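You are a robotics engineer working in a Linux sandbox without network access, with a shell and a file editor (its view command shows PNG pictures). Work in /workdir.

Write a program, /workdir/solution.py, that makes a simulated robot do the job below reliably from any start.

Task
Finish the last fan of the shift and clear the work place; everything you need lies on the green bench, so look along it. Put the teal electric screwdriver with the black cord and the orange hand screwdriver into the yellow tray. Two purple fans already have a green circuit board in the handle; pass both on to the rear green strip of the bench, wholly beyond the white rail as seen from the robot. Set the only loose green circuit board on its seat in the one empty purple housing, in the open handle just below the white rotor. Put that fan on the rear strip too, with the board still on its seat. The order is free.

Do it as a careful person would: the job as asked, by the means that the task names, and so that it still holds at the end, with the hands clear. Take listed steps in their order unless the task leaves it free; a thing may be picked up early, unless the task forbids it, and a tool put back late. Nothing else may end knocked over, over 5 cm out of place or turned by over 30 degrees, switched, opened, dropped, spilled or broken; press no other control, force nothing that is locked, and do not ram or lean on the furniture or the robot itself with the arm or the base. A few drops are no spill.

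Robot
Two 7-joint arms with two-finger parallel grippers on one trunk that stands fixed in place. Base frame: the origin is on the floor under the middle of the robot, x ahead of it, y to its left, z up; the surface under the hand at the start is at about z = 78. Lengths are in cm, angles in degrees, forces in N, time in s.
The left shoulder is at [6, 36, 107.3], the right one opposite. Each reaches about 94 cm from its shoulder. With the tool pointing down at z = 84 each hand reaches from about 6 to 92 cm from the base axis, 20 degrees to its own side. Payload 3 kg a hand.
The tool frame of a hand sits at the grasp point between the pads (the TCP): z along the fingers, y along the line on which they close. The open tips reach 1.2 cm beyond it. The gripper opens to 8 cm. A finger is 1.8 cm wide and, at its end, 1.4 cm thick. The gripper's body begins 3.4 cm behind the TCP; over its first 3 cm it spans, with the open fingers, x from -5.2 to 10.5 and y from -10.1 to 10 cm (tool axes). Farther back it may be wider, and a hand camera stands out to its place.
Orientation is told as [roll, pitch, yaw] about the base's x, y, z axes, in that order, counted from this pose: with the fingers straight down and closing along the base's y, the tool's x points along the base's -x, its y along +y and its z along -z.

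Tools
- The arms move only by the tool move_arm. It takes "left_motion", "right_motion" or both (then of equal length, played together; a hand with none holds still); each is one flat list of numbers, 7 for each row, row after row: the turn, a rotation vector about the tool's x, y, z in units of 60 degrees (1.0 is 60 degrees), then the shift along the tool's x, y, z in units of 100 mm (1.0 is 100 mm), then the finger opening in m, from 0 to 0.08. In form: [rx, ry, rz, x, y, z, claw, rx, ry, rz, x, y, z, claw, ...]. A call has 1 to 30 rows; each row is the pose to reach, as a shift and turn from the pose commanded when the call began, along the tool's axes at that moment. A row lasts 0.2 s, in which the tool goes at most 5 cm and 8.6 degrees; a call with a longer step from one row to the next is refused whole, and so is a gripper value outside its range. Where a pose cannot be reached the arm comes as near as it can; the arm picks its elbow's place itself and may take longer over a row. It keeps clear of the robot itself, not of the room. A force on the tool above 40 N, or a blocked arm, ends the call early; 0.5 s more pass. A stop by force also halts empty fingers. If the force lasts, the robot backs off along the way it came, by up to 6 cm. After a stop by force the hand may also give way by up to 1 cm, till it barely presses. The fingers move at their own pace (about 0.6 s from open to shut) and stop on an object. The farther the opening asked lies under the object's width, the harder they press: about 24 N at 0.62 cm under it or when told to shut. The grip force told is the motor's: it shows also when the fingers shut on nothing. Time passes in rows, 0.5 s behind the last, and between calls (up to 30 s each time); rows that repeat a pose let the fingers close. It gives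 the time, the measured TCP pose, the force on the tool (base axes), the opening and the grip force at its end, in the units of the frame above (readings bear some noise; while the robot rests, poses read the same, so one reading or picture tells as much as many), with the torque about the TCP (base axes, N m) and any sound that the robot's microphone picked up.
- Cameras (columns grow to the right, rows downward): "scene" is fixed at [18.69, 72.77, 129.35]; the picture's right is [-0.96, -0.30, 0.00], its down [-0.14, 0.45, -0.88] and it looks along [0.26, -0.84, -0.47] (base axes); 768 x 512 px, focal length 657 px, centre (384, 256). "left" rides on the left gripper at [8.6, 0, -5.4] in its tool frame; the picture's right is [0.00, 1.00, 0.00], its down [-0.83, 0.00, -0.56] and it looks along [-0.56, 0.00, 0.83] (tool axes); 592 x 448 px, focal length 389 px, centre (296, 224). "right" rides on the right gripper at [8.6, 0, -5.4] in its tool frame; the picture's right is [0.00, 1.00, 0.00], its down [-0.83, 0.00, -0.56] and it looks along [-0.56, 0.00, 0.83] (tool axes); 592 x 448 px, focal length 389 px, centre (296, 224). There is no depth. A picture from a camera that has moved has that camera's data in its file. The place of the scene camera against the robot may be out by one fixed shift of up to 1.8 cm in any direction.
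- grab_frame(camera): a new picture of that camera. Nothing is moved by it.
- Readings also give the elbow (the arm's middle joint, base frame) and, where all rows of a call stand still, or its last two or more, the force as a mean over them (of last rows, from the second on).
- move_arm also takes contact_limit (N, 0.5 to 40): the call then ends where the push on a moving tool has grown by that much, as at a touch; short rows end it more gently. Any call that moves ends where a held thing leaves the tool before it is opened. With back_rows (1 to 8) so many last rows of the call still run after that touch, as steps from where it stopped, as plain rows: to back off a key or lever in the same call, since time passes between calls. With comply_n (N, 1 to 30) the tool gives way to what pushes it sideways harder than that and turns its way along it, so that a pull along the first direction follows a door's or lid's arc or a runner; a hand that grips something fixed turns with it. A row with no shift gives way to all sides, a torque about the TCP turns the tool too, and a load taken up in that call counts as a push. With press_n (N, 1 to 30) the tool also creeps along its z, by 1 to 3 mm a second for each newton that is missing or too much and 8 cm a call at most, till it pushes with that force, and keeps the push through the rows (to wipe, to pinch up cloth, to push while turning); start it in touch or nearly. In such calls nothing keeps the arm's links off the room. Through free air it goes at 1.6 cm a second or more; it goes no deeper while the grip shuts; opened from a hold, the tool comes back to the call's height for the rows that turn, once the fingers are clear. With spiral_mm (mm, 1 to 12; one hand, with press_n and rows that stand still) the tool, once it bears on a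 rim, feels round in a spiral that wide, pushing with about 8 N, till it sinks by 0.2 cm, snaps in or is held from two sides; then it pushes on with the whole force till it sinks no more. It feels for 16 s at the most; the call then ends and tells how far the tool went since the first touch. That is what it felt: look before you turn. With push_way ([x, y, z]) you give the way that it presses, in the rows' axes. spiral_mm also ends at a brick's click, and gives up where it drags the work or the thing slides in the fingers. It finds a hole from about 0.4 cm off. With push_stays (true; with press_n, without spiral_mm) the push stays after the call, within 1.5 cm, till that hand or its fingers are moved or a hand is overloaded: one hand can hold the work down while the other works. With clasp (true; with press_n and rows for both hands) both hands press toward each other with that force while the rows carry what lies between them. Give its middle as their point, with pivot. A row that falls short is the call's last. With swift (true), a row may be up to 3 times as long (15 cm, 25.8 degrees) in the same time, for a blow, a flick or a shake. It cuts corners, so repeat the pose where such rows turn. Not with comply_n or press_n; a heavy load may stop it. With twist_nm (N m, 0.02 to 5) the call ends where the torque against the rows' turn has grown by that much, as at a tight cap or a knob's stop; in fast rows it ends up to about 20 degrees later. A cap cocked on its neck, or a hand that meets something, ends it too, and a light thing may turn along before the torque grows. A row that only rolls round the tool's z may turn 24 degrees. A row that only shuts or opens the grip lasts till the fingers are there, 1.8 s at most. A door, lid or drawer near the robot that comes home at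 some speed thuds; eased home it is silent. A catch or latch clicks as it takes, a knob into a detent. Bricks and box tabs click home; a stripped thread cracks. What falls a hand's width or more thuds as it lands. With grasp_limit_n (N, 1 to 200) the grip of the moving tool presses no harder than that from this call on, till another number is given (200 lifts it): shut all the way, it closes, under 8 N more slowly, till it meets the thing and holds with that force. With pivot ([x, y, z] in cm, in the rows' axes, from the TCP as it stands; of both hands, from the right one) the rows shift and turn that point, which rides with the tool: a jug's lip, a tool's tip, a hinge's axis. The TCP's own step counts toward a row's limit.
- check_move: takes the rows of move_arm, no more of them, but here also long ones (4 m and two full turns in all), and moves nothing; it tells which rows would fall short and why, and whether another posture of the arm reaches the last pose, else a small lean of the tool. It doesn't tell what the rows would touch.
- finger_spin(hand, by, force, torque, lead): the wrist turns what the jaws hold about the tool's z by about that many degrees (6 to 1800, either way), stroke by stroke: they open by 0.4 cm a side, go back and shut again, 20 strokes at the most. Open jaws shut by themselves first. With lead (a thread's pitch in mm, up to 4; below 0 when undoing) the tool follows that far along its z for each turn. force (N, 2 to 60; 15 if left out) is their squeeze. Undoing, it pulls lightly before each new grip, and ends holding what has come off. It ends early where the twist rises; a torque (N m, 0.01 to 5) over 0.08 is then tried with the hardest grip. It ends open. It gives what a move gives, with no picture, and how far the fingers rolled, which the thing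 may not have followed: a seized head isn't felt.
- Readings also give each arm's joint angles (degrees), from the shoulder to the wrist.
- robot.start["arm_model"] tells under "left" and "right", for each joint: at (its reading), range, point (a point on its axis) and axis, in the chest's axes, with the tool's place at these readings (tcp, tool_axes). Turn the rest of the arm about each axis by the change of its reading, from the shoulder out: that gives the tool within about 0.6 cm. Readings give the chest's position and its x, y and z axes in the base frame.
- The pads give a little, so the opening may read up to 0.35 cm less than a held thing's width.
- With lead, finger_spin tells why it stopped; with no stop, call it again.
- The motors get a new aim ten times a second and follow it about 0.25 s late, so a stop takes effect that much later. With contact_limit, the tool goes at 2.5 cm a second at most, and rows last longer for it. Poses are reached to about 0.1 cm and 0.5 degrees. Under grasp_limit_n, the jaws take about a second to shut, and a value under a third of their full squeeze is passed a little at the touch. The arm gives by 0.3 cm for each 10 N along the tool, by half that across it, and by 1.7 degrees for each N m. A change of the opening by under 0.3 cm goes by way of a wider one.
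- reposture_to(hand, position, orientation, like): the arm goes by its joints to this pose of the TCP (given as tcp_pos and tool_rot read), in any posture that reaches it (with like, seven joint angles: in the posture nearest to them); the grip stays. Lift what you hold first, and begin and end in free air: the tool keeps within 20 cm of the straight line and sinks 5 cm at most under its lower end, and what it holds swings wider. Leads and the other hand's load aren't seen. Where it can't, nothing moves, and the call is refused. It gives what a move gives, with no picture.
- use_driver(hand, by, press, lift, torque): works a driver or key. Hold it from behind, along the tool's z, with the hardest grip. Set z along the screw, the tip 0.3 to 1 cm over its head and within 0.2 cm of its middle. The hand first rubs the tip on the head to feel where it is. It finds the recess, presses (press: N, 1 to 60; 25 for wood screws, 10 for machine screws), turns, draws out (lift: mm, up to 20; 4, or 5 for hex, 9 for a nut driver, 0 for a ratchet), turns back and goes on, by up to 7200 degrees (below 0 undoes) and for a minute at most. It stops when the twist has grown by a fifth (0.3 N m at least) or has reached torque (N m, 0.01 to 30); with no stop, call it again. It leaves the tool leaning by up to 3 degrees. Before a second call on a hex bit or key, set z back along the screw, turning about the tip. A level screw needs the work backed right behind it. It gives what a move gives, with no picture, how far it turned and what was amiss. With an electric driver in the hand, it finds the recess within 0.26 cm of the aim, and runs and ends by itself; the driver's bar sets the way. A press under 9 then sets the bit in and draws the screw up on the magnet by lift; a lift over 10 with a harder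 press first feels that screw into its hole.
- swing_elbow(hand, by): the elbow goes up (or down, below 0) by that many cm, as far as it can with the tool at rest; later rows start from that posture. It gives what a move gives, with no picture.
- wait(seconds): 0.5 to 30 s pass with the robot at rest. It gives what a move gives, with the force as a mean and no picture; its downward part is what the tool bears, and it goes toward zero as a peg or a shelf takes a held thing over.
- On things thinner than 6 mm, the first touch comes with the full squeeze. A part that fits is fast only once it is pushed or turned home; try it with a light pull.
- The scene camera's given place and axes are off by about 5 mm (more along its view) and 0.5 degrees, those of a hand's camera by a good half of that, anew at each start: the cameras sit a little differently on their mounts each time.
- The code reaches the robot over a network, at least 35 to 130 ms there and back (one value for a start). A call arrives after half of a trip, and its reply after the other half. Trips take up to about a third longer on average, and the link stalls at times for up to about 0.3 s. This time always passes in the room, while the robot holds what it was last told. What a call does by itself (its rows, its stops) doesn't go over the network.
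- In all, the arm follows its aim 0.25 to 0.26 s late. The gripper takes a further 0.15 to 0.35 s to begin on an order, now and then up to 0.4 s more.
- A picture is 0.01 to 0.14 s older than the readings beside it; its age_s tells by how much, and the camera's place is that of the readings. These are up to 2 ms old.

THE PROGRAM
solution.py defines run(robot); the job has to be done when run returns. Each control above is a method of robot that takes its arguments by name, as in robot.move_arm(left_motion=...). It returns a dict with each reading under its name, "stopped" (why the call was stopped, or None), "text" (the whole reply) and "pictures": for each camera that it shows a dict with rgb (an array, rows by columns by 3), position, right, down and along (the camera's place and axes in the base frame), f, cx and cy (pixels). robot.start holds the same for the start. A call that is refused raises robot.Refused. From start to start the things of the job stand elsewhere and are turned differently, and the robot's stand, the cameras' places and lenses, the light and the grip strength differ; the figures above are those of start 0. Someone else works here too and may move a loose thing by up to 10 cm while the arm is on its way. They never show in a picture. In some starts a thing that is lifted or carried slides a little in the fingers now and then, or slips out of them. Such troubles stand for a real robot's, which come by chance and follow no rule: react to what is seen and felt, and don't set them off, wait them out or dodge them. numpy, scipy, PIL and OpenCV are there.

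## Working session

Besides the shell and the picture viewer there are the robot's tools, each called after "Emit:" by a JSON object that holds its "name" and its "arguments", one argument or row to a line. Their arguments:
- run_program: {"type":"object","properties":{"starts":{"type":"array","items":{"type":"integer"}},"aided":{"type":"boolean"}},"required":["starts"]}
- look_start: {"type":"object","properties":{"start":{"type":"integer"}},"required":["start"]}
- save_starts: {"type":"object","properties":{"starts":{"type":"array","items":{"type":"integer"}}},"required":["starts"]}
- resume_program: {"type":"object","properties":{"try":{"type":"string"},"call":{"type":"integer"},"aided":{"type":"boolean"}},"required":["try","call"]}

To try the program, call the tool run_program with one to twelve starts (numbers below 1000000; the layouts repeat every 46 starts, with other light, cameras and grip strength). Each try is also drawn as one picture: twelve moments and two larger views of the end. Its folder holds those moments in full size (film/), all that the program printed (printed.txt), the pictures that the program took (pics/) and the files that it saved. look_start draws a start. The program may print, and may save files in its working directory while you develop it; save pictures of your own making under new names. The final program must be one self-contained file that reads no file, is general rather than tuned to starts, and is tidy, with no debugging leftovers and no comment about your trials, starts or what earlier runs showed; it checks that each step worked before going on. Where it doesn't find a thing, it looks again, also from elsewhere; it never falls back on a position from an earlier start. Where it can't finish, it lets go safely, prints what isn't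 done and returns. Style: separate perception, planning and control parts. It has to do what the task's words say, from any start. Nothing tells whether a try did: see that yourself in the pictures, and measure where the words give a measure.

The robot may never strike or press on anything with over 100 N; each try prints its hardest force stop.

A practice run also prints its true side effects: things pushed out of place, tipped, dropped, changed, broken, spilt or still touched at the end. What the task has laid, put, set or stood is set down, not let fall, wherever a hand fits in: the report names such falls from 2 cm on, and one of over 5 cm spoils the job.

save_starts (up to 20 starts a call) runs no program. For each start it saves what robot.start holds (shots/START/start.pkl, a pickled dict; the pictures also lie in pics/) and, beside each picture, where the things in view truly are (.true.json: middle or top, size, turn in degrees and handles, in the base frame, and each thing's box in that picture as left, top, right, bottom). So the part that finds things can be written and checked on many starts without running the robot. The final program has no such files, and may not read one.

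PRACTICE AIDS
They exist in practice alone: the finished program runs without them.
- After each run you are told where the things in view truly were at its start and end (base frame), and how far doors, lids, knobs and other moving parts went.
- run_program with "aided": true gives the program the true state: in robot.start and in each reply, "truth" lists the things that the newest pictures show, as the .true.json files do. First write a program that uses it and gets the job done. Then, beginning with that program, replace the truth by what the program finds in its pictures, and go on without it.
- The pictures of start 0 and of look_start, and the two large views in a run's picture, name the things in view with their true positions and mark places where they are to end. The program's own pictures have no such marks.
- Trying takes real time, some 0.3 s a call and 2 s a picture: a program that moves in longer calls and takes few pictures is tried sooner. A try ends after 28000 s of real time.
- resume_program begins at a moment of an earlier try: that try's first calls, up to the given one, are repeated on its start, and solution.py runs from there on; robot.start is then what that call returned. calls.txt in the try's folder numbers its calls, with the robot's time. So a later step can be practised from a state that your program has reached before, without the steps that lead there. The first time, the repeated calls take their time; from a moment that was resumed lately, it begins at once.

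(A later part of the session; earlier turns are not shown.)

Emit:
{"name": "run_program", "arguments": {
  "starts": [117,66,67,70,68,69,72,73]
}}

```text
start 117: the program ran to its end; ended at 998 s after 534 calls; force stops 0; side effects: none; picture: runs/043_start117/film.png
truly, at the start (base frame, cm): electric screwdriver middle [90.2, 26.0, 79.9], turned -173.0 degrees; yellow tray middle [65.5, 44.5, 80.0], turned 179.0 degrees; hand screwdriver middle [78.0, -19.4, 79.5], turned -8.0 degrees; right finished fan housing middle [57.0, -18.7, 81.3], turned 87.0 degrees; rear bench strip top [36.0, -1.0, 78.0], turned 90.0 degrees; left finished fan housing middle [57.0, -28.0, 81.3], turned 84.0 degrees; circuit board middle [71.9, -11.2, 78.4], turned -61.0 degrees; current fan board seat top [89.0, 3.2, 80.8], turned 82.0 degrees; current fan housing middle [88.3, 3.0, 80.5], turned 82.0 degrees; motor lead middle [57.8, -20.5, 82.6]; display lead middle [58.7, -18.0, 82.4]; display lead middle [58.0, -26.2, 82.6]; fitted circuit board middle [57.7, -18.5, 82.1], turned 87.0 degrees; right finished fan rotor middle [52.2, -18.5, 82.8], turned to -0.0 degrees (shut 0.0, open 360.0); narrow motor plug middle [59.4, -21.5, 81.5], turned 87.0 degrees; wide display plug middle [61.7, -18.7, 81.6], turned -123.0 degrees
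truly, at the end (base frame, cm): electric screwdriver middle [66.4, 46.7, 80.6], turned -155.0 degrees; yellow tray middle [66.7, 47.7, 80.0], turned 173.0 degrees; hand screwdriver middle [60.9, 45.4, 79.8], turned 100.0 degrees; right finished fan housing middle [39.3, -18.2, 80.5], turned 90.0 degrees; left finished fan housing middle [38.7, -30.1, 80.5], turned 91.0 degrees; circuit board middle [43.5, -1.0, 81.2], turned 0.0 degrees; current fan board seat top [43.5, -1.1, 80.8], turned 0.0 degrees; current fan housing middle [43.2, -0.4, 80.5], turned 0.0 degrees; screwdriver plug middle [62.4, 71.0, 86.5], turned 90.0 degrees; direction switch middle [62.8, 47.5, 80.4], slid to 0.0 (shut 0.0, open 1.4); left finished fan rotor middle [33.8, -30.2, 82.0], turned to -0.3 degrees (shut 0.0, open 360.0); fitted circuit board middle [39.3, -29.8, 81.3], turned 91.0 degrees; tester plug middle [62.4, -84.0, 86.5], turned 90.0 degrees; start lever middle [69.8, 45.3, 80.9], turned to -0.0 degrees (shut 0.0, open 8.0); screwdriver cord middle [68.4, 46.2, 79.1]; tester cord middle [65.8, -75.3, 79.0]
truly, parts that move: right finished fan rotor turns from 0 (shut) to 360 (open) degrees: -0 at the start, -0 to 0.1 on the way, 0.1 at the end; current fan rotor turns from 0 (shut) to 360 (open) degrees: 0 at the start, -2.6 to 0 on the way, -0.9 at the end; direction switch slides from 0 (shut) to 14 (open) mm: 0 at the start, 0 to 0 on the way, 0 at the end; torque ring turns from 0 (shut) to 180 (open) degrees: 45 at the start, 44.3 to 45 on the way, 44.3 at the end; screwdriver bit turns from 0 (shut) to 360 (open) degrees: -0 at the start, -0 to -0 on the way, 0 at the end; start lever turns from 0 (shut) to 8 (open) degrees: -0 at the start, -0 to -0 on the way,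 -0 at the end; left finished fan rotor turns from 0 (shut) to 360 (open) degrees: -0 at the start, -0.3 to -0 on the way, -0.3 at the end; voltage knob turns from 0 (shut) to 240 (open) degrees: 0 at the start, 0 to 0 on the way, 0 at the end
board onto its seat: the held thing left the fingers
board onto its seat: the held thing left the fingers
board onto its seat: the held thing left the fingers
board onto its seat: the held thing left the fingers
board onto its seat: the hand bears on something
All done.

start 66: the program ran to its end; ended at 940 s after 564 calls; force stops 0; side effects: none; picture: runs/043_start66/film.png
truly, at the start (base frame, cm): electric screwdriver middle [34.7, -21.0, 79.9], turned 7.0 degrees; yellow tray middle [57.7, -34.4, 80.1], turned 178.0 degrees; hand screwdriver middle [50.6, 33.3, 79.5], turned 92.0 degrees; right finished fan housing middle [68.0, 23.7, 81.3], turned -93.0 degrees; rear bench strip top [89.0, 6.0, 78.0], turned -90.0 degrees; left finished fan housing middle [68.0, 33.0, 81.3], turned -96.0 degrees; circuit board middle [52.3, 17.4, 78.4], turned -128.0 degrees; current fan board seat top [37.5, 11.0, 80.8], turned -88.0 degrees; current fan housing middle [38.2, 11.3, 80.5], turned -88.0 degrees; narrow motor plug middle [63.4, 33.6, 81.6], turned 4.0 degrees; display lead middle [67.0, 31.2, 82.6]; motor lead middle [66.5, 33.7, 82.4]; wide display plug middle [65.3, 30.6, 81.5], turned -96.0 degrees; motor lead middle [67.2, 25.5, 82.6]; fitted circuit board middle [67.3, 32.7, 82.1], turned -96.0 degrees; wide display plug middle [63.3, 23.7, 81.6], turned 57.0 degrees
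truly, at the end (base frame, cm): electric screwdriver middle [56.7, -36.4, 80.6], turned 24.0 degrees; yellow tray middle [57.7, -34.3, 80.0], turned 178.0 degrees; hand screwdriver middle [63.1, -31.8, 79.8], turned -75.0 degrees; right finished fan housing middle [86.3, 20.1, 80.5], turned -90.0 degrees; rear bench strip top [89.0, 6.0, 78.0], turned -90.0 degrees; left finished fan housing middle [86.4, 32.0, 80.5], turned -90.0 degrees; circuit board middle [86.0, -14.2, 81.2], turned -90.0 degrees; current fan board seat top [85.9, -14.2, 80.8], turned -90.0 degrees; current fan housing middle [86.6, -13.9, 80.5], turned -90.0 degrees; voltage knob middle [45.8, 69.7, 84.9], turned to 0.0 degrees (shut 0.0, open 240.0); tester switch middle [39.7, 69.7, 83.9], turned to -0.0 degrees (shut 0.0, open 24.0); screwdriver plug middle [62.6, -66.0, 86.5], turned -90.0 degrees; screwdriver cord middle [49.4, -61.8, 79.2]; motor tester middle [45.5, 75.5, 81.0], turned -90.0 degrees; start lever middle [53.4, -34.9, 80.4], turned to -0.0 degrees (shut 0.0, open 8.0); direction switch middle [60.3, -37.3, 80.8], slid to 0.0 (shut 0.0, open 1.4)
truly, parts that move: voltage knob turns from 0 (shut) to 240 (open) degrees: 0 at the start, 0 to 0 on the way, 0 at the end; tester switch turns from 0 (shut) to 24 (open) degrees: -0 at the start, -0 to -0 on the way, -0 at the end; current fan rotor turns from 0 (shut) to 360 (open) degrees: -0 at the start, -190.3 to 0.5 on the way, -185.4 at the end; screwdriver bit turns from 0 (shut) to 360 (open) degrees: -0 at the start, -0 to -0 on the way, -0 at the end; torque ring turns from 0 (shut) to 180 (open) degrees: 45 at the start, 44.9 to 45 on the way, 44.9 at the end; right finished fan rotor turns from 0 (shut) to 360 (open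) degrees: -0 at the start, -0.2 to -0 on the way, -0.2 at the end; direction switch slides from 0 (shut) to 14 (open) mm: 0 at the start, 0 to 0 on the way, 0 at the end; start lever turns from 0 (shut) to 8 (open) degrees: -0 at the start, -0 to -0 on the way, -0 at the end
board onto its seat: the hand bears on something
All done.

start 67: the program ran to its end; ended at 903 s after 473 calls; force stops 0; side effects: none; picture: runs/043_start67/film.png
truly, at the start (base frame, cm): electric screwdriver middle [34.7, -16.0, 79.9], turned 7.0 degrees; yellow tray middle [56.2, -33.4, 80.0], turned -161.0 degrees; hand screwdriver middle [47.4, 33.0, 79.5], turned -32.0 degrees; right finished fan housing middle [68.0, 28.7, 81.3], turned -93.0 degrees; rear bench strip top [89.0, 11.0, 78.0], turned -90.0 degrees; left finished fan housing middle [68.0, 38.0, 81.3], turned -96.0 degrees; circuit board middle [57.1, 19.0, 78.4], turned 159.0 degrees; current fan board seat top [43.4, 14.2, 80.8], turned 161.0 degrees; current fan housing middle [43.5, 13.5, 80.5], turned 161.0 degrees; wide display plug middle [44.3, 18.1, 80.8], turned -114.0 degrees; narrow motor plug middle [46.0, 17.5, 80.8], turned -85.0 degrees; screw tray middle [48.2, -4.9, 79.5], turned -100.0 degrees; narrow motor plug middle [63.4, 38.6, 81.6], turned 4.0 degrees; wide display plug middle [63.3, 28.7, 81.6], turned 57.0 degrees; display lead middle [43.1, 15.3, 81.6]; motor lead middle [45.3, 14.4, 81.6]
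truly, at the end (base frame, cm): electric screwdriver middle [55.5, -35.9, 80.6], turned 45.0 degrees; yellow tray middle [56.2, -33.4, 80.0], turned -161.0 degrees; hand screwdriver middle [47.4, 33.0, 79.5], turned -32.0 degrees; right finished fan housing middle [86.3, 26.0, 80.5], turned -91.0 degrees; rear bench strip top [89.0, 11.0, 78.0], turned -90.0 degrees; left finished fan housing middle [86.3, 37.8, 80.5], turned -91.0 degrees; circuit board middle [81.0, 10.8, 81.2], turned 179.0 degrees; current fan board seat top [81.0, 10.7, 80.8], turned 179.0 degrees; current fan housing middle [81.3, 10.1, 80.5], turned 179.0 degrees; screwdriver plug middle [62.6, -61.0, 86.5], turned -90.0 degrees; screwdriver cord middle [50.8, -57.0, 79.3]; motor tester middle [45.5, 80.5, 81.0], turned -90.0 degrees; start lever middle [51.9, -35.6, 80.4], turned to -0.0 degrees (shut 0.0, open 8.0); direction switch middle [59.2, -35.4, 80.8], slid to 0.0 (shut 0.0, open 1.4); torque ring middle [49.0, -28.7, 79.8], turned to 45.0 degrees (shut 0.0, open 180.0)
truly, parts that move: current fan rotor turns from 0 (shut) to 360 (open) degrees: 0 at the start, -0.4 to 1.9 on the way, 1.9 at the end; screwdriver bit turns from 0 (shut) to 360 (open) degrees: -0 at the start, -0 to -0 on the way, 0 at the end; right finished fan rotor turns from 0 (shut) to 360 (open) degrees: -0 at the start, -0 to 0.2 on the way, 0.2 at the end; direction switch slides from 0 (shut) to 14 (open) mm: 0 at the start, 0 to 0 on the way, 0 at the end; start lever turns from 0 (shut) to 8 (open) degrees: -0 at the start, -0 to -0 on the way, -0 at the end; torque ring turns from 0 (shut) to 180 (open) degrees: 45 at the start, 45 to 45 on the way, 45 at the end; left finished fan rotor turns from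 0 (shut) to 360 (open) degrees: -0 at the start, -0 to 0.3 on the way, 0.3 at the end; voltage knob turns from 0 (shut) to 240 (open) degrees: 0 at the start, 0 to 0 on the way, 0 at the end
hand screwdriver into the tray: the hand screwdriver is nowhere to be seen
hand screwdriver into the tray: the hand screwdriver is nowhere to be seen
hand screwdriver into the tray: the hand screwdriver is nowhere to be seen
hand screwdriver into the tray: the hand screwdriver is nowhere to be seen
Not done: hand screwdriver into the tray

start 70: the program ran to its end; ended at 641 s after 314 calls; force stops 0; side effects: none; picture: runs/043_start70/film.png
truly, at the start (base frame, cm): electric screwdriver middle [29.7, -26.0, 79.9], turned 7.0 degrees; yellow tray middle [50.8, -39.7, 80.0], turned -91.0 degrees; hand screwdriver middle [37.7, 16.7, 79.5], turned -26.0 degrees; right finished fan housing middle [63.0, 18.7, 81.3], turned -93.0 degrees; rear bench strip top [84.0, 1.0, 78.0], turned -90.0 degrees; left finished fan housing middle [63.0, 28.0, 81.3], turned -96.0 degrees; circuit board middle [57.0, 8.8, 78.4], turned -114.0 degrees; current fan board seat top [37.1, -0.3, 80.8], turned -89.0 degrees; current fan housing middle [37.8, 0.0, 80.5], turned -89.0 degrees; display lead middle [62.0, 26.2, 82.6]; motor lead middle [62.2, 20.5, 82.6]; motor lead middle [61.5, 28.7, 82.4]; narrow motor plug middle [58.4, 28.6, 81.6], turned 4.0 degrees; display lead middle [61.3, 18.0, 82.4]; wide display plug middle [60.3, 25.6, 81.5], turned -96.0 degrees; fitted circuit board middle [62.3, 27.7, 82.1], turned -96.0 degrees
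truly, at the end (base frame, cm): electric screwdriver middle [52.7, -38.7, 80.1], turned 66.0 degrees; yellow tray middle [50.7, -40.6, 80.0], turned -88.0 degrees; hand screwdriver middle [48.1, -45.6, 79.7], turned -13.0 degrees; right finished fan housing middle [81.3, 16.0, 80.5], turned -89.0 degrees; rear bench strip top [84.0, 1.0, 78.0], turned -90.0 degrees; left finished fan housing middle [81.3, 28.0, 80.5], turned -90.0 degrees; circuit board middle [80.9, -0.1, 81.2], turned -90.0 degrees; current fan board seat top [80.9, -0.1, 80.8], turned -90.0 degrees; current fan housing middle [81.6, 0.2, 80.5], turned -90.0 degrees; voltage knob middle [40.8, 64.7, 84.9], turned to 0.0 degrees (shut 0.0, open 240.0); tester switch middle [34.7, 64.7, 83.9], turned to -0.0 degrees (shut 0.0, open 24.0); screwdriver cord middle [43.1, -55.2, 79.7]; screwdriver plug middle [57.6, -71.0, 86.5], turned -90.0 degrees; motor tester middle [40.5, 70.5, 81.0], turned -90.0 degrees; start lever middle [49.2, -39.8, 80.1], turned to -0.0 degrees (shut 0.0, open 8.0); tester plug middle [57.6, 84.0, 86.5], turned -90.0 degrees
truly, parts that move: voltage knob turns from 0 (shut) to 240 (open) degrees: 0 at the start, 0 to 0 on the way, 0 at the end; tester switch turns from 0 (shut) to 24 (open) degrees: -0 at the start, -0 to -0 on the way, -0 at the end; current fan rotor turns from 0 (shut) to 360 (open) degrees: 0 at the start, -0.1 to 1.3 on the way, 1 at the end; left finished fan rotor turns from 0 (shut) to 360 (open) degrees: -0 at the start, -0 to 0.2 on the way, 0.2 at the end; right finished fan rotor turns from 0 (shut) to 360 (open) degrees: -0 at the start, -0.1 to -0 on the way, -0.1 at the end; start lever turns from 0 (shut) to 8 (open) degrees: -0 at the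 start, -0 to -0 on the way, -0 at the end; direction switch slides from 0 (shut) to 14 (open) mm: 0 at the start, 0 to 0 on the way, 0 at the end; screwdriver bit turns from 0 (shut) to 360 (open) degrees: -0 at the start, -0 to -0 on the way, 0 at the end
hand screwdriver into the tray: the hand screwdriver is no longer where it was
All done.

start 68: the program ran to its end; ended at 826 s after 475 calls; force stops 0; side effects: none; picture: runs/043_start68/film.png
truly, at the start (base frame, cm): electric screwdriver middle [29.8, -25.9, 79.9], turned 7.0 degrees; yellow tray middle [50.8, -39.6, 80.0], turned -91.0 degrees; hand screwdriver middle [30.2, 18.4, 79.5], turned 101.0 degrees; right finished fan housing middle [63.0, 18.7, 81.3], turned -93.0 degrees; rear bench strip top [84.0, 1.0, 78.0], turned -90.0 degrees; left finished fan housing middle [63.0, 28.0, 81.3], turned -96.0 degrees; circuit board middle [55.7, -0.3, 78.4], turned 94.0 degrees; current fan board seat top [44.9, 11.5, 80.8], turned -180.0 degrees; current fan housing middle [45.2, 10.8, 80.5], turned -180.0 degrees; display lead middle [62.0, 26.3, 82.6]; motor lead middle [62.2, 20.5, 82.6]; display lead middle [61.3, 18.0, 82.4]; motor lead middle [61.4, 28.7, 82.4]; wide display plug middle [58.3, 18.7, 81.6], turned 57.0 degrees; narrow motor plug middle [58.4, 28.6, 81.6], turned 4.0 degrees; wide display plug middle [60.3, 25.7, 81.5], turned -96.0 degrees
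truly, at the end (base frame, cm): electric screwdriver middle [52.7, -38.3, 80.4], turned 63.0 degrees; yellow tray middle [51.1, -40.0, 80.0], turned -90.0 degrees; hand screwdriver middle [48.2, -45.4, 79.8], turned -16.0 degrees; right finished fan housing middle [81.4, 16.0, 80.5], turned -90.0 degrees; rear bench strip top [84.0, 1.0, 78.0], turned -90.0 degrees; left finished fan housing middle [81.6, 28.0, 80.5], turned -90.0 degrees; circuit board middle [78.3, 2.4, 81.2], turned -150.0 degrees; current fan board seat top [78.2, 2.4, 80.8], turned -150.0 degrees; current fan housing middle [78.8, 2.0, 80.5], turned -150.0 degrees; screwdriver plug middle [57.6, -71.0, 86.5], turned -90.0 degrees; screwdriver cord middle [44.0, -56.2, 79.6]; start lever middle [49.2, -39.2, 81.0], turned to -0.0 degrees (shut 0.0, open 8.0); torque ring middle [44.1, -33.6, 80.3], turned to 45.1 degrees (shut 0.0, open 180.0); screwdriver bit middle [41.5, -32.3, 80.3], turned to 0.3 degrees (shut 0.0, open 360.0); direction switch middle [56.0, -36.8, 79.7], slid to -0.0 (shut 0.0, open 1.4)
truly, parts that move: voltage knob turns from 0 (shut) to 240 (open) degrees: 0 at the start, 0 to 0 on the way, 0 at the end; tester switch turns from 0 (shut) to 24 (open) degrees: -0 at the start, -0 to -0 on the way, -0 at the end; current fan rotor turns from 0 (shut) to 360 (open) degrees: 0 at the start, -0.7 to 1.6 on the way, 1.6 at the end; left finished fan rotor turns from 0 (shut) to 360 (open) degrees: -0 at the start, -0 to -0 on the way, -0 at the end; right finished fan rotor turns from 0 (shut) to 360 (open) degrees: -0 at the start, -0 to 0.2 on the way, 0.2 at the end; direction switch slides from 0 (shut) to 14 (open) mm: 0 at the start, 0 to 0 on the way, -0 at the end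; start lever turns from 0 (shut) to 8 (open) degrees: -0 at the start, -0 to -0 on the way, -0 at the end; screwdriver bit turns from 0 (shut) to 360 (open) degrees: -0 at the start, -0 to 0.3 on the way, 0.3 at the end
All done.

start 69: the program ran to its end; ended at 605 s after 303 calls; force stops 0; side effects: none; picture: runs/043_start69/film.png
truly, at the start (base frame, cm): electric screwdriver middle [34.7, -16.0, 79.9], turned 7.0 degrees; yellow tray middle [56.2, -34.1, 80.0], turned -162.0 degrees; hand screwdriver middle [47.7, 32.9, 79.5], turned 159.0 degrees; right finished fan housing middle [68.0, 28.7, 81.3], turned -93.0 degrees; rear bench strip top [89.0, 11.0, 78.0], turned -90.0 degrees; left finished fan housing middle [68.0, 38.0, 81.3], turned -96.0 degrees; circuit board middle [60.7, 10.8, 78.4], turned 52.0 degrees; current fan board seat top [37.5, 12.4, 80.8], turned -8.0 degrees; current fan housing middle [37.3, 13.1, 80.5], turned -8.0 degrees; torque ring middle [34.0, -6.2, 79.9], turned to 45.0 degrees (shut 0.0, open 180.0); screwdriver bit middle [33.6, -3.2, 79.9], turned to -0.0 degrees (shut 0.0, open 360.0); screw tray middle [48.2, -4.9, 79.5], turned -100.0 degrees; wide display plug middle [37.5, 8.4, 80.8], turned 78.0 degrees; narrow motor plug middle [35.6, 8.6, 80.8], turned 107.0 degrees; display lead middle [38.0, 11.4, 81.6]; direction switch middle [38.0, -17.9, 79.9], slid to 0.0 (shut 0.0, open 1.4)
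truly, at the end (base frame, cm): electric screwdriver middle [55.8, -36.6, 80.6], turned 44.0 degrees; yellow tray middle [56.2, -34.1, 80.0], turned -162.0 degrees; hand screwdriver middle [60.5, -30.0, 79.8], turned -57.0 degrees; right finished fan housing middle [86.3, 26.1, 80.5], turned -90.0 degrees; rear bench strip top [89.0, 11.0, 78.0], turned -90.0 degrees; left finished fan housing middle [86.3, 38.0, 80.5], turned -90.0 degrees; circuit board middle [82.1, -8.7, 81.2], turned 0.0 degrees; current fan board seat top [82.1, -8.7, 80.8], turned 0.0 degrees; current fan housing middle [81.8, -8.1, 80.5], turned 0.0 degrees; voltage knob middle [45.8, 74.7, 84.9], turned to 0.0 degrees (shut 0.0, open 240.0); screwdriver plug middle [62.6, -61.0, 86.5], turned -90.0 degrees; screwdriver cord middle [50.8, -57.3, 79.2]; motor tester middle [45.5, 80.5, 81.0], turned -90.0 degrees; start lever middle [52.2, -36.3, 80.4], turned to -0.0 degrees (shut 0.0, open 8.0); direction switch middle [59.5, -36.2, 80.8], slid to 0.0 (shut 0.0, open 1.4); torque ring middle [49.3, -29.4, 79.8], turned to 45.0 degrees (shut 0.0, open 180.0)
truly, parts that move: torque ring turns from 0 (shut) to 180 (open) degrees: 45 at the start, 45 to 45 on the way, 45 at the end; screwdriver bit turns from 0 (shut) to 360 (open) degrees: -0 at the start, -0 to -0 on the way, -0 at the end; direction switch slides from 0 (shut) to 14 (open) mm: 0 at the start, 0 to 0 on the way, 0 at the end; current fan rotor turns from 0 (shut) to 360 (open) degrees: 0 at the start, -1 to 0.2 on the way, -0.6 at the end; right finished fan rotor turns from 0 (shut) to 360 (open) degrees: -0 at the start, -0 to -0 on the way, -0 at the end; left finished fan rotor turns from 0 (shut) to 360 (open) degrees: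 -0 at the start, -0 to 0.1 on the way, 0.1 at the end; voltage knob turns from 0 (shut) to 240 (open) degrees: 0 at the start, 0 to 0 on the way, 0 at the end; start lever turns from 0 (shut) to 8 (open) degrees: -0 at the start, -0 to -0 on the way, -0 at the end
All done.

start 72: the program ran to its end; ended at 843 s after 421 calls; force stops 0; side effects: none; picture: runs/043_start72/film.png
truly, at the start (base frame, cm): electric screwdriver middle [29.7, -26.0, 79.9], turned 7.0 degrees; yellow tray middle [50.8, -39.7, 80.0], turned -91.0 degrees; hand screwdriver middle [29.1, 26.8, 79.5], turned -97.0 degrees; right finished fan housing middle [63.0, 18.7, 81.3], turned -93.0 degrees; rear bench strip top [84.0, 1.0, 78.0], turned -90.0 degrees; left finished fan housing middle [63.0, 28.0, 81.3], turned -96.0 degrees; circuit board middle [53.7, -4.4, 78.4], turned -71.0 degrees; current fan board seat top [43.0, 8.7, 80.8], turned 45.0 degrees; current fan housing middle [42.3, 9.0, 80.5], turned 45.0 degrees; motor lead middle [61.5, 28.7, 82.4]; display lead middle [62.0, 26.2, 82.6]; fitted circuit board middle [62.3, 27.7, 82.1], turned -96.0 degrees; narrow motor plug middle [58.4, 28.6, 81.6], turned 4.0 degrees; left finished fan rotor middle [67.8, 27.5, 82.8], turned to -0.0 degrees (shut 0.0, open 360.0); wide display plug middle [60.3, 25.6, 81.5], turned -96.0 degrees; motor lead middle [62.2, 20.5, 82.6]
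truly, at the end (base frame, cm): electric screwdriver middle [52.3, -38.7, 80.1], turned 64.0 degrees; yellow tray middle [51.0, -39.8, 80.0], turned -91.0 degrees; hand screwdriver middle [48.2, -45.0, 79.7], turned -16.0 degrees; right finished fan housing middle [81.0, 16.1, 80.5], turned -90.0 degrees; rear bench strip top [84.0, 1.0, 78.0], turned -90.0 degrees; left finished fan housing middle [81.2, 28.0, 80.5], turned -90.0 degrees; circuit board middle [79.4, -6.3, 81.2], turned 30.0 degrees; current fan board seat top [79.5, -6.3, 80.8], turned 30.0 degrees; current fan housing middle [78.9, -5.9, 80.5], turned 30.0 degrees; screwdriver plug middle [57.6, -71.0, 86.5], turned -90.0 degrees; screwdriver cord middle [43.2, -54.9, 79.6]; start lever middle [48.7, -39.6, 80.1], turned to -0.0 degrees (shut 0.0, open 8.0); torque ring middle [43.7, -34.0, 80.1], turned to 45.0 degrees (shut 0.0, open 180.0); direction switch middle [55.6, -37.0, 80.1], slid to 0.0 (shut 0.0, open 1.4); screwdriver bit middle [41.0, -32.7, 80.1], turned to -0.0 degrees (shut 0.0, open 360.0)
truly, parts that move: left finished fan rotor turns from 0 (shut) to 360 (open) degrees: -0 at the start, -0 to 0.2 on the way, 0.2 at the end; voltage knob turns from 0 (shut) to 240 (open) degrees: 0 at the start, 0 to 0 on the way, 0 at the end; tester switch turns from 0 (shut) to 24 (open) degrees: -0 at the start, -0 to -0 on the way, -0 at the end; current fan rotor turns from 0 (shut) to 360 (open) degrees: 0 at the start, 0 to 2.8 on the way, 1.7 at the end; right finished fan rotor turns from 0 (shut) to 360 (open) degrees: -0 at the start, -0.2 to -0 on the way, -0.2 at the end; direction switch slides from 0 (shut) to 14 (open) mm: 0 at the start, 0 to 0.2 on the way, 0 at the end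; start lever turns from 0 (shut) to 8 (open) degrees: -0 at the start, -0 to -0 on the way, -0 at the end; screwdriver bit turns from 0 (shut) to 360 (open) degrees: -0 at the start, -0 to -0 on the way, -0 at the end
board onto its seat: the circuit board is no longer where it was
board onto its seat: the hand bears on something
board onto its seat: the hand bears on something
last fan onto the rear strip: the held thing left the fingers
electric screwdriver into the tray: stopped in row 2 (left hand): the force on the tool changed by as much as was asked; the commanded pose now lies on the row's line, as far along as the tool got
All done.

start 73: the program ran to its end; ended at 644 s after 308 calls; force stops 0; side effects: none; picture: runs/043_start73/film.png
truly, at the start (base frame, cm): electric screwdriver middle [34.7, -21.0, 79.9], turned 7.0 degrees; yellow tray middle [55.8, -34.7, 80.0], turned -91.0 degrees; hand screwdriver middle [53.0, 27.8, 79.5], turned -89.0 degrees; right finished fan housing middle [68.0, 23.7, 81.3], turned -93.0 degrees; rear bench strip top [89.0, 6.0, 78.0], turned -90.0 degrees; left finished fan housing middle [68.0, 33.0, 81.3], turned -96.0 degrees; circuit board middle [54.4, 5.6, 78.4], turned -78.0 degrees; current fan board seat top [43.3, 7.9, 80.8], turned 10.0 degrees; current fan housing middle [42.9, 8.5, 80.5], turned 10.0 degrees; screw tray middle [48.2, -9.9, 79.5], turned -100.0 degrees; display lead middle [67.0, 31.2, 82.6]; motor lead middle [66.5, 33.7, 82.4]; narrow motor plug middle [63.4, 33.6, 81.6], turned 4.0 degrees; motor lead middle [67.2, 25.5, 82.6]; fitted circuit board middle [67.3, 32.7, 82.1], turned -96.0 degrees; wide display plug middle [65.3, 30.6, 81.5], turned -96.0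 degrees
truly, at the end (base frame, cm): electric screwdriver middle [57.4, -33.6, 80.1], turned 64.0 degrees; yellow tray middle [55.8, -34.7, 80.0], turned -91.0 degrees; hand screwdriver middle [53.2, -40.0, 79.8], turned -15.0 degrees; right finished fan housing middle [86.5, 20.1, 80.5], turned -90.0 degrees; rear bench strip top [89.0, 6.0, 78.0], turned -90.0 degrees; left finished fan housing middle [86.4, 32.1, 80.5], turned -90.0 degrees; circuit board middle [82.0, -8.6, 81.2], turned -1.0 degrees; current fan board seat top [82.1, -8.6, 80.8], turned 0.0 degrees; current fan housing middle [81.8, -8.0, 80.5], turned 0.0 degrees; screwdriver plug middle [62.6, -66.0, 86.5], turned -90.0 degrees; screwdriver cord middle [55.0, -58.5, 79.4]; start lever middle [53.9, -34.6, 80.1], turned to -0.0 degrees (shut 0.0, open 8.0); torque ring middle [48.9, -28.9, 80.1], turned to 45.0 degrees (shut 0.0, open 180.0); screwdriver bit middle [46.2, -27.6, 80.1], turned to 0.0 degrees (shut 0.0, open 360.0)
truly, parts that move: voltage knob turns from 0 (shut) to 240 (open) degrees: 0 at the start, 0 to 0 on the way, 0 at the end; tester switch turns from 0 (shut) to 24 (open) degrees: -0 at the start, -0 to -0 on the way, -0 at the end; current fan rotor turns from 0 (shut) to 360 (open) degrees: 0 at the start, -2.3 to 2.1 on the way, 2.1 at the end; screwdriver bit turns from 0 (shut) to 360 (open) degrees: -0 at the start, -0 to -0 on the way, 0 at the end; right finished fan rotor turns from 0 (shut) to 360 (open) degrees: -0 at the start, -0.2 to -0 on the way, -0.2 at the end; direction switch slides from 0 (shut) to 14 (open) mm: 0 at the start, 0 to 0 on the way, 0 at the end; start lever turns from 0 (shut) to 8 (open) degrees: -0 at the start, -0 to -0 on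 the way, -0 at the end; torque ring turns from 0 (shut) to 180 (open) degrees: 45 at the start, 45 to 45 on the way, 45 at the end
All done.
```

```bash
cd /workdir && grep -n -A12 "pursue  hand screw" runs/043_start67/log.txt | cut -c1-170 | head -24; for s in 117 66 68 72; do echo == $s; grep -n "TROUBLE\|STOP\|> bring\|> seat\|confirm.*tray\|carry n" runs/043_start$s/log.txt | grep -v "F [0-4] stopped in row [12] " | cut -c1-185; done
```

```text
73: 816 > pursue  hand screwdriver into the tray 
74- 821    confirm v57 yellow tray fit0.56(56.15 -33.31 78.00|19.2 0.0 0.0) moved 1.2
75- 871 > pursue  electric screwdriver into the tray 
76- 878    confirm v72 yellow tray fit0.57(56.20 -33.55 78.00|19.1 0.0 0.0) moved 0.2
77- 881    confirm v73 electric screwdriver fit0.62(34.79 -15.95 78.00|97.3 0.0 0.0) moved 0.4
78- 881 > bring  electric screwdriver(34.79 -15.95 78.00|97.3 0.0 0.0) right g(-0.55 0.00 1.90|0.0 -0.0 0.0) -> (55.85 -35.89 78.30|135.1 -0.0 0.0)
79- 891    still v74 0.46 (0.02 0.04 0.00|-0.1 -0.0 0.0)
80- 903    carry n 17 z 84.5..84.5 mid [46.0, -26.0, 84.0] w 5.01
81- 947    STOP right (55.90 -36.26 80.92|134.8 -0.2 -0.1) F 2 stopped in row 2 (right hand): the force on the tool changed by as much as was asked; the commanded pose no
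82- 947    release at (55.90 -36.26 80.92|134.8 -0.2 -0.1) w 5.01 F 2.4
83- 958    confirm v75 yellow tray fit0.50(56.14 -33.31 78.00|18.9 0.0 0.0) moved 0.2
84- 970    confirm v76 electric screwdriver fit0.51(55.76 -35.93 78.00|133.9 0.0 0.0) moved 0.3
85- 970 > pursue  first finished fan onto the rear strip 
--
96:1005 > pursue  hand screwdriver into the tray 
97-1017    confirm v83 yellow tray fit0.56(56.32 -33.46 78.00|-161.4 0.0 0.0) moved 0.2
98-1044    unwind right (62.00 -25.00 112.00|0.0 0.0 0.0) [-89, -24, 90, 108, 25, 73, -6]
99-1083 > pursue  electric screwdriver into the tray 
100-1091    confirm v98 yellow tray fit0.57(56.18 -33.51 78.00|19.1 0.0 0.0) moved 0.2
101-1093    confirm v99 electric screwdriver fit0.43(55.72 -36.01 78.00|135.7 0.0 0.0) moved 0.1
102-1094 > pursue  first finished fan onto the rear strip 
103-1104    confirm v100 fan fit0.95(86.43 37.86 78.00|-90.9 0.0 0.0) moved 0.1
104-1104 > pursue  second finished fan onto the rear strip 
105-1107    confirm v101 fan fit0.95(86.50 25.96 78.00|-90.5 0.0 0.0) moved 0.1
== 117
11: 138 > bring  fan(56.98 -18.73 78.80|86.9 0.0 0.0) left g(0.00 -4.60 3.00|-90.0 -0.0 0.0) -> (38.39 -18.04 78.00|90.2 -0.0 0.0)
13: 177    carry n 11 z 83.2..83.4 mid [52.0, -19.0, 83.0] w 4.17
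19: 254 > bring  fan(56.97 -27.95 78.80|84.3 0.0 0.0) right g(0.00 -4.60 3.00|90.0 -0.0 0.0) -> (38.43 -30.04 78.00|90.2 -0.0 0.0)
21: 301    carry n 11 z 83.2..83.2 mid [52.0, -29.0, 83.0] w 4.2
28: 386 > bring  fan(88.18 3.04 78.00|82.0 0.0 0.0) left g(0.00 4.80 3.30|-116.0 -14.0 0.0) -> (67.18 0.04 78.00|7.0 -0.0 0.0)
30: 431    carry n 20 z 83.5..83.5 mid [75.0, 4.0, 84.0] w 6.92
38: 554 > seat_board  right False
40: 571    STOP right (70.94 -10.54 80.18|119.0 -6.9 0.3) F 0 stopped in row 3 (right hand): the held thing left the tool; the commanded pose is now the measured one
42: 571    TROUBLE Slipped the held thing left the fingers (70.94 -10.54 80.18|119.0 -6.9 0.3) [0, 50, 24, 88, -16, 47, -91]
49: 601 > seat_board  right False
51: 619    STOP right (70.77 -10.56 80.05|120.0 -3.6 -3.8) F 1 stopped in row 3 (right hand): the held thing left the tool; the commanded pose is now the measured one
53: 619    TROUBLE Slipped the held thing left the fingers (70.77 -10.56 80.05|120.0 -3.6 -3.8) [1, 48, 22, 93, -19, 40, -89]
60: 641 > seat_board  right False
62: 653    STOP right (70.86 -10.58 80.09|120.4 -3.5 -3.0) F 1 stopped in row 3 (right hand): the held thing left the tool; the commanded pose is now the measured one
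64: 653    TROUBLE Slipped the held thing left the fingers (70.86 -10.58 80.09|120.4 -3.5 -3.0) [2, 48, 22, 92, -18, 41, -90]
71: 673 > seat_board  right False
75: 685    TROUBLE Slipped the held thing left the fingers (70.77 -10.57 80.03|120.3 -3.4 -3.3) [2, 48, 21, 93, -18, 40, -90]
82: 705 > seat_board  right False
84: 722    carry n 22 z 81.1..85.5 mid [78.0, 1.0, 81.0] w 0.9
125:1193 > seat_board  right True
127:1209    STOP right (64.44 -0.31 82.95|165.5 12.6 -0.8) F 8 
129:1209    TROUBLE Touched the hand bears on something (64.44 -0.31 82.95|165.5 12.6 -0.8) [10, 42, 24, 100, -42, 37, -105]
133:1227 > bring  fan(66.11 0.97 78.00|-17.2 0.0 0.0) right g(0.00 -4.60 3.00|90.0 -0.0 0.0) -> (43.24 -0.03 78.00|0.2 -0.0 0.0)
135:1247    carry n 13 z 83.2..83.2 mid [54.0, -4.0, 83.0] w 4.2
139:1310    confirm v95 yellow tray fit0.79(65.51 44.61 78.00|-0.5 0.0 0.0) moved 0.6
141:1318 > bring  hand screwdriver(78.20 -19.30 78.00|-8.5 0.0 0.0) right g(-4.30 0.00 1.90|180.0 -0.0 0.0) -> (72.20 -13.30 78.00|-8.5 -0.0 0.0)
143:1345    carry n 6 z 82.1..82.1 mid [70.0, -15.0, 82.0] w 3.17
145:1372    confirm v98 yellow tray fit0.70(65.69 44.79 78.00|-0.5 0.0 0.0) moved 0.3
147:1377 > bring  hand screwdriver(72.37 -13.19 78.00|-8.7 0.0 0.0) left g(-4.30 0.00 1.90|180.0 -0.0 0.0) -> (60.47 42.14 78.30|104.9 -0.0 0.0)
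149:1393    carry n 35 z 82.1..84.5 mid [53.0, 11.0, 82.0] w 3.23
152:1432    confirm v101 yellow tray fit0.79(65.46 44.64 78.00|-0.9 0.0 0.0) moved 0.3
155:1437    confirm v103 yellow tray fit0.84(65.47 44.63 78.00|-0.8 0.0 0.0) moved 0.0
157:1460 > bring  electric screwdriver(90.33 25.97 78.00|-82.6 0.0 0.0) left g(-0.55 -0.23 2.59|0.0 -0.0 18.0) -> (72.33 -4.03 78.00|-82.6 -0.0 0.0)
159:1489    carry n 20 z 82.8..84.2 mid [81.0, 11.0, 84.0] w 5.23
162:1552    confirm v106 yellow tray fit0.70(65.45 44.65 78.00|-0.9 0.0 0.0) moved 0.0
164:1557 > bring  electric screwdriver(72.60 -3.62 78.00|-82.1 0.0 0.0) left g(-0.55 0.00 1.90|0.0 -0.0 0.0) -> (66.58 46.73 78.30|-64.9 -0.0 0.0)
166:1576    carry n 43 z 82.1..84.5 mid [51.0, 20.0, 82.0] w 4.99
169:1662    confirm v109 yellow tray fit0.32(66.49 46.02 78.00|173.4 0.0 0.0) moved 1.7
183:1701    confirm v117 yellow tray fit0.50(66.95 47.73 78.00|173.4 0.0 0.0) moved 1.8
186:1708    confirm v119 yellow tray fit0.45(66.84 47.96 78.00|174.2 0.0 0.0) moved 0.2
== 66
11: 128 > bring  fan(68.09 33.00 78.80|-95.8 0.0 0.0) left g(0.00 -4.60 3.00|-90.0 -0.0 0.0) -> (86.53 32.01 78.00|-90.0 -0.0 0.0)
13: 160    carry n 11 z 83.2..83.2 mid [73.0, 33.0, 83.0] w 4.18
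18: 232 > bring  fan(68.08 23.69 78.80|-92.8 0.0 0.0) left g(0.00 -4.60 3.00|90.0 -0.0 0.0) -> (86.53 20.01 78.00|-90.0 -0.0 0.0)
20: 254    carry n 11 z 83.2..83.2 mid [73.0, 22.0, 83.0] w 4.2
27: 337 > bring  fan(38.27 11.28 78.00|-87.7 0.0 0.0) right g(0.00 -4.60 3.00|-90.0 -0.0 0.0) -> (41.27 2.28 78.00|-87.7 -0.0 0.0)
29: 368    carry n 6 z 83.2..83.2 mid [35.0, 6.0, 83.0] w 4.2
38: 467 > seat_board  right False
40: 494    carry n 16 z 81.1..85.5 mid [41.0, 15.0, 81.0] w 0.94
73: 855 > seat_board  right True
76: 865    TROUBLE Touched the hand bears on something (40.20 2.10 83.02|104.1 0.1 -1.3) [38, 19, 10, 135, -9, 25, -49]
84: 911 > seat_board  right True
120:1398 > seat_board  right True
139:1580 > bring  fan(39.77 1.02 78.00|-86.3 0.0 0.0) right g(0.00 -4.60 3.00|-90.0 -0.0 0.0) -> (86.53 -13.99 78.00|-90.0 -0.0 0.0)
141:1605    carry n 29 z 83.2..83.2 mid [60.0, -1.0, 83.0] w 4.22
145:1698    confirm v103 yellow tray fit0.44(57.71 -34.45 78.00|-1.2 0.0 0.0) moved 0.1
147:1705 > bring  hand screwdriver(50.57 33.29 78.00|91.6 0.0 0.0) right g(-4.30 0.00 1.90|0.0 -0.0 0.0) -> (62.96 -31.86 78.30|-75.8 -0.0 0.0)
149:1720    carry n 43 z 82.1..84.5 mid [62.0, 2.0, 82.0] w 3.22
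151:1762    confirm v106 yellow tray fit0.49(57.72 -34.49 78.00|-1.4 0.0 0.0) moved 0.0
154:1768    confirm v108 yellow tray fit0.50(57.79 -34.27 78.00|-2.2 0.0 0.0) moved 0.2
156:1773 > bring  electric screwdriver(34.66 -20.90 78.00|96.6 0.0 0.0) right g(-0.55 0.00 1.90|0.0 12.0 0.0) -> (56.61 -36.33 78.30|113.8 -0.0 0.0)
158:1790    carry n 16 z 82.1..84.5 mid [47.0, -30.0, 84.0] w 5.01
159:1829    STOP right (56.86 -36.79 81.49|113.7 11.9 -0.1) F 5 stopped in row 2 (right hand): the force on the tool changed by as much as was asked; the commanded pose now l
161:1837    confirm v111 yellow tray fit0.46(57.67 -34.27 78.00|-1.3 0.0 0.0) moved 0.1
175:1910    confirm v119 yellow tray fit0.49(57.68 -34.39 78.00|-1.5 0.0 0.0) moved 0.1
178:1917    confirm v121 yellow tray fit0.51(57.58 -34.41 78.00|-2.0 0.0 0.0) moved 0.1
== 68
11: 124 > bring  fan(63.09 27.96 78.80|-96.0 0.0 0.0) left g(0.00 -4.60 3.00|-90.0 -0.0 0.0) -> (81.66 27.99 78.00|-90.1 -0.0 0.0)
13: 168    carry n 11 z 83.2..83.2 mid [68.0, 28.0, 83.0] w 4.19
18: 231 > bring  fan(63.04 18.73 78.80|-92.8 0.0 0.0) left g(0.00 -4.60 3.00|90.0 -0.0 0.0) -> (81.65 15.99 78.00|-90.1 -0.0 0.0)
20: 259    carry n 11 z 83.2..83.2 mid [68.0, 17.0, 83.0] w 4.2
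28: 339 > bring  fan(45.14 10.75 78.00|180.4 0.0 0.0) right g(0.00 -4.60 3.00|-90.0 -0.0 0.0) -> (45.14 13.75 78.00|-179.6 -0.0 0.0)
30: 371    carry n 3 z 83.2..83.2 mid [45.0, 17.0, 83.0] w 4.18
38: 463 > seat_board  left False
40: 488    carry n 24 z 81.1..85.5 mid [62.0, 13.0, 81.0] w 0.94
79: 943 > seat_board  right True
96:1118 > bring  fan(43.63 12.23 78.00|-155.6 0.0 0.0) left g(0.00 -4.60 3.00|90.0 -0.0 0.0) -> (78.80 1.99 78.00|-150.1 -0.0 0.0)
98:1146    carry n 21 z 83.2..83.2 mid [59.0, 11.0, 83.0] w 4.2
102:1223    confirm v81 yellow tray fit0.51(50.69 -39.82 78.00|89.3 0.0 0.0) moved 0.7
104:1227 > bring  hand screwdriver(30.17 18.39 78.00|100.9 0.0 0.0) right g(-4.30 0.00 1.90|0.0 -0.0 0.0) -> (47.93 -44.99 78.30|-16.1 -0.0 0.0)
106:1247    carry n 33 z 82.1..84.5 mid [37.0, -15.0, 84.0] w 3.26
108:1288    confirm v84 yellow tray fit0.54(50.75 -39.51 78.00|-90.9 0.0 0.0) moved 0.3
111:1292    confirm v86 yellow tray fit0.56(50.71 -39.67 78.00|89.2 0.0 0.0) moved 0.2
113:1301 > bring  electric screwdriver(29.74 -25.97 78.00|96.7 0.0 0.0) left g(-0.55 0.00 1.90|180.0 -0.0 0.0) -> (29.74 -7.97 78.00|96.7 -0.0 0.0)
115:1325    carry n 11 z 82.1..82.1 mid [30.0, -18.0, 82.0] w 5.04
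117:1359    confirm v89 yellow tray fit0.63(50.66 -39.55 78.00|89.2 0.0 0.0) moved 0.1
119:1364 > bring  electric screwdriver(29.73 -8.00 78.00|96.6 0.0 0.0) right g(-0.55 0.00 1.90|0.0 -0.0 0.0) -> (52.38 -38.47 78.30|155.2 -0.0 0.0)
121:1385    carry n 21 z 83.5..84.5 mid [41.0, -24.0, 84.0] w 5.0
124:1452    confirm v92 yellow tray fit0.69(51.00 -40.01 78.00|89.9 0.0 0.0) moved 0.6
138:1487    confirm v100 yellow tray fit0.67(50.89 -40.17 78.00|90.1 0.0 0.0) moved 0.2
141:1493    confirm v102 yellow tray fit0.70(50.89 -39.90 78.00|89.8 0.0 0.0) moved 0.3
== 72
11: 109 > bring  fan(63.11 27.95 78.80|-96.3 0.0 0.0) left g(0.00 -4.60 3.00|-90.0 -0.0 0.0) -> (81.26 28.05 78.00|-89.8 -0.0 0.0)
13: 158    carry n 11 z 83.2..83.2 mid [68.0, 28.0, 83.0] w 4.21
18: 228 > bring  fan(63.08 18.76 78.80|-92.9 0.0 0.0) left g(0.00 -4.60 3.00|-90.0 -0.0 0.0) -> (81.31 16.05 78.00|-89.8 -0.0 0.0)
20: 254    carry n 11 z 83.2..83.2 mid [68.0, 18.0, 83.0] w 4.17
30: 395 > seat_board  right False
33: 400    TROUBLE Trouble the circuit board is no longer where it was (52.59 -4.12 85.12|109.2 -6.2 -0.4) [-4, 27, 36, 125, -18, 32, -64]
41: 441 > seat_board  right False
43: 467    carry n 34 z 81.1..85.5 mid [52.0, 24.0, 81.0] w 0.9
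74: 751 > seat_board  left True
77: 770    TROUBLE Touched the hand bears on something (43.29 7.82 82.81|-128.1 5.2 -6.5) [55, 16, -16, 139, -1, 32, -88]
84: 791 > seat_board  left True
87: 807    TROUBLE Touched the hand bears on something (43.08 8.03 82.86|-129.6 5.0 -6.1) [54, 16, -15, 140, -2, 31, -88]
95: 832 > bring  fan(42.54 9.80 78.00|54.2 0.0 0.0) right g(0.00 -4.60 3.00|-90.0 -0.0 0.0) -> (78.90 -5.96 78.00|30.2 -0.0 0.0)
97: 859    carry n 22 z 83.2..83.2 mid [65.0, -2.0, 83.0] w 4.21
100: 866    TROUBLE Slipped the held thing left the fingers (47.08 6.74 83.06|-36.3 0.4 0.0) [42, 29, 4, 118, -3, 34, 84]
103: 877 > bring  fan(42.95 9.36 78.00|51.2 0.0 0.0) right g(0.00 -4.60 3.00|-90.0 -0.0 0.0) -> (78.90 -5.96 78.00|30.2 -0.0 0.0)
105: 894    carry n 22 z 83.2..83.2 mid [65.0, -2.0, 83.0] w 4.19
110: 977    confirm v72 yellow tray fit0.63(50.78 -39.83 78.00|89.3 0.0 0.0) moved 0.9
112: 983 > bring  hand screwdriver(29.03 26.82 78.00|-97.3 0.0 0.0) right g(-4.30 0.00 1.90|180.0 -0.0 0.0) -> (48.02 -45.00 78.30|-16.1 -0.0 0.0)
114:1001    carry n 52 z 82.1..84.5 mid [55.0, -4.0, 82.0] w 3.17
118:1068    confirm v75 yellow tray fit0.67(50.78 -39.61 78.00|89.6 0.0 0.0) moved 0.2
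121:1075    confirm v77 yellow tray fit0.56(50.84 -39.61 78.00|89.6 0.0 0.0) moved 0.1
123:1080 > bring  electric screwdriver(29.68 -26.08 78.00|96.9 0.0 0.0) left g(-0.55 0.00 1.90|180.0 -0.0 0.0) -> (29.68 -8.08 78.00|96.9 -0.0 0.0)
127:1094    TROUBLE Touched stopped in row 2 (left hand): the force on the tool changed by as much as was asked; the commanded pose now lies on the row's line, as far a (29.43 -26.89 81
129:1103    confirm v80 yellow tray fit0.61(50.76 -39.60 78.00|89.4 0.0 0.0) moved 0.1
131:1126 > bring  electric screwdriver(29.72 -26.03 78.00|96.8 0.0 0.0) left g(-0.55 0.00 1.90|180.0 -0.0 0.0) -> (29.72 -8.03 78.00|96.8 -0.0 0.0)
133:1161    carry n 11 z 82.1..82.1 mid [30.0, -18.0, 82.0] w 5.01
135:1200    confirm v83 yellow tray fit0.68(50.73 -39.60 78.00|89.3 0.0 0.0) moved 0.0
137:1205 > bring  electric screwdriver(29.53 -7.73 78.00|97.1 0.0 0.0) right g(-0.55 0.00 1.90|0.0 -0.0 0.0) -> (52.45 -38.52 78.30|155.3 -0.0 0.0)
139:1233    carry n 22 z 83.5..84.5 mid [42.0, -24.0, 84.0] w 4.99
142:1294    confirm v86 yellow tray fit0.60(50.91 -39.82 78.00|88.9 0.0 0.0) moved 0.3
156:1352    confirm v94 yellow tray fit0.58(50.75 -39.73 78.00|88.8 0.0 0.0) moved 0.2
159:1358    confirm v96 yellow tray fit0.70(50.73 -39.65 78.00|89.3 0.0 0.0) moved 0.1
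```

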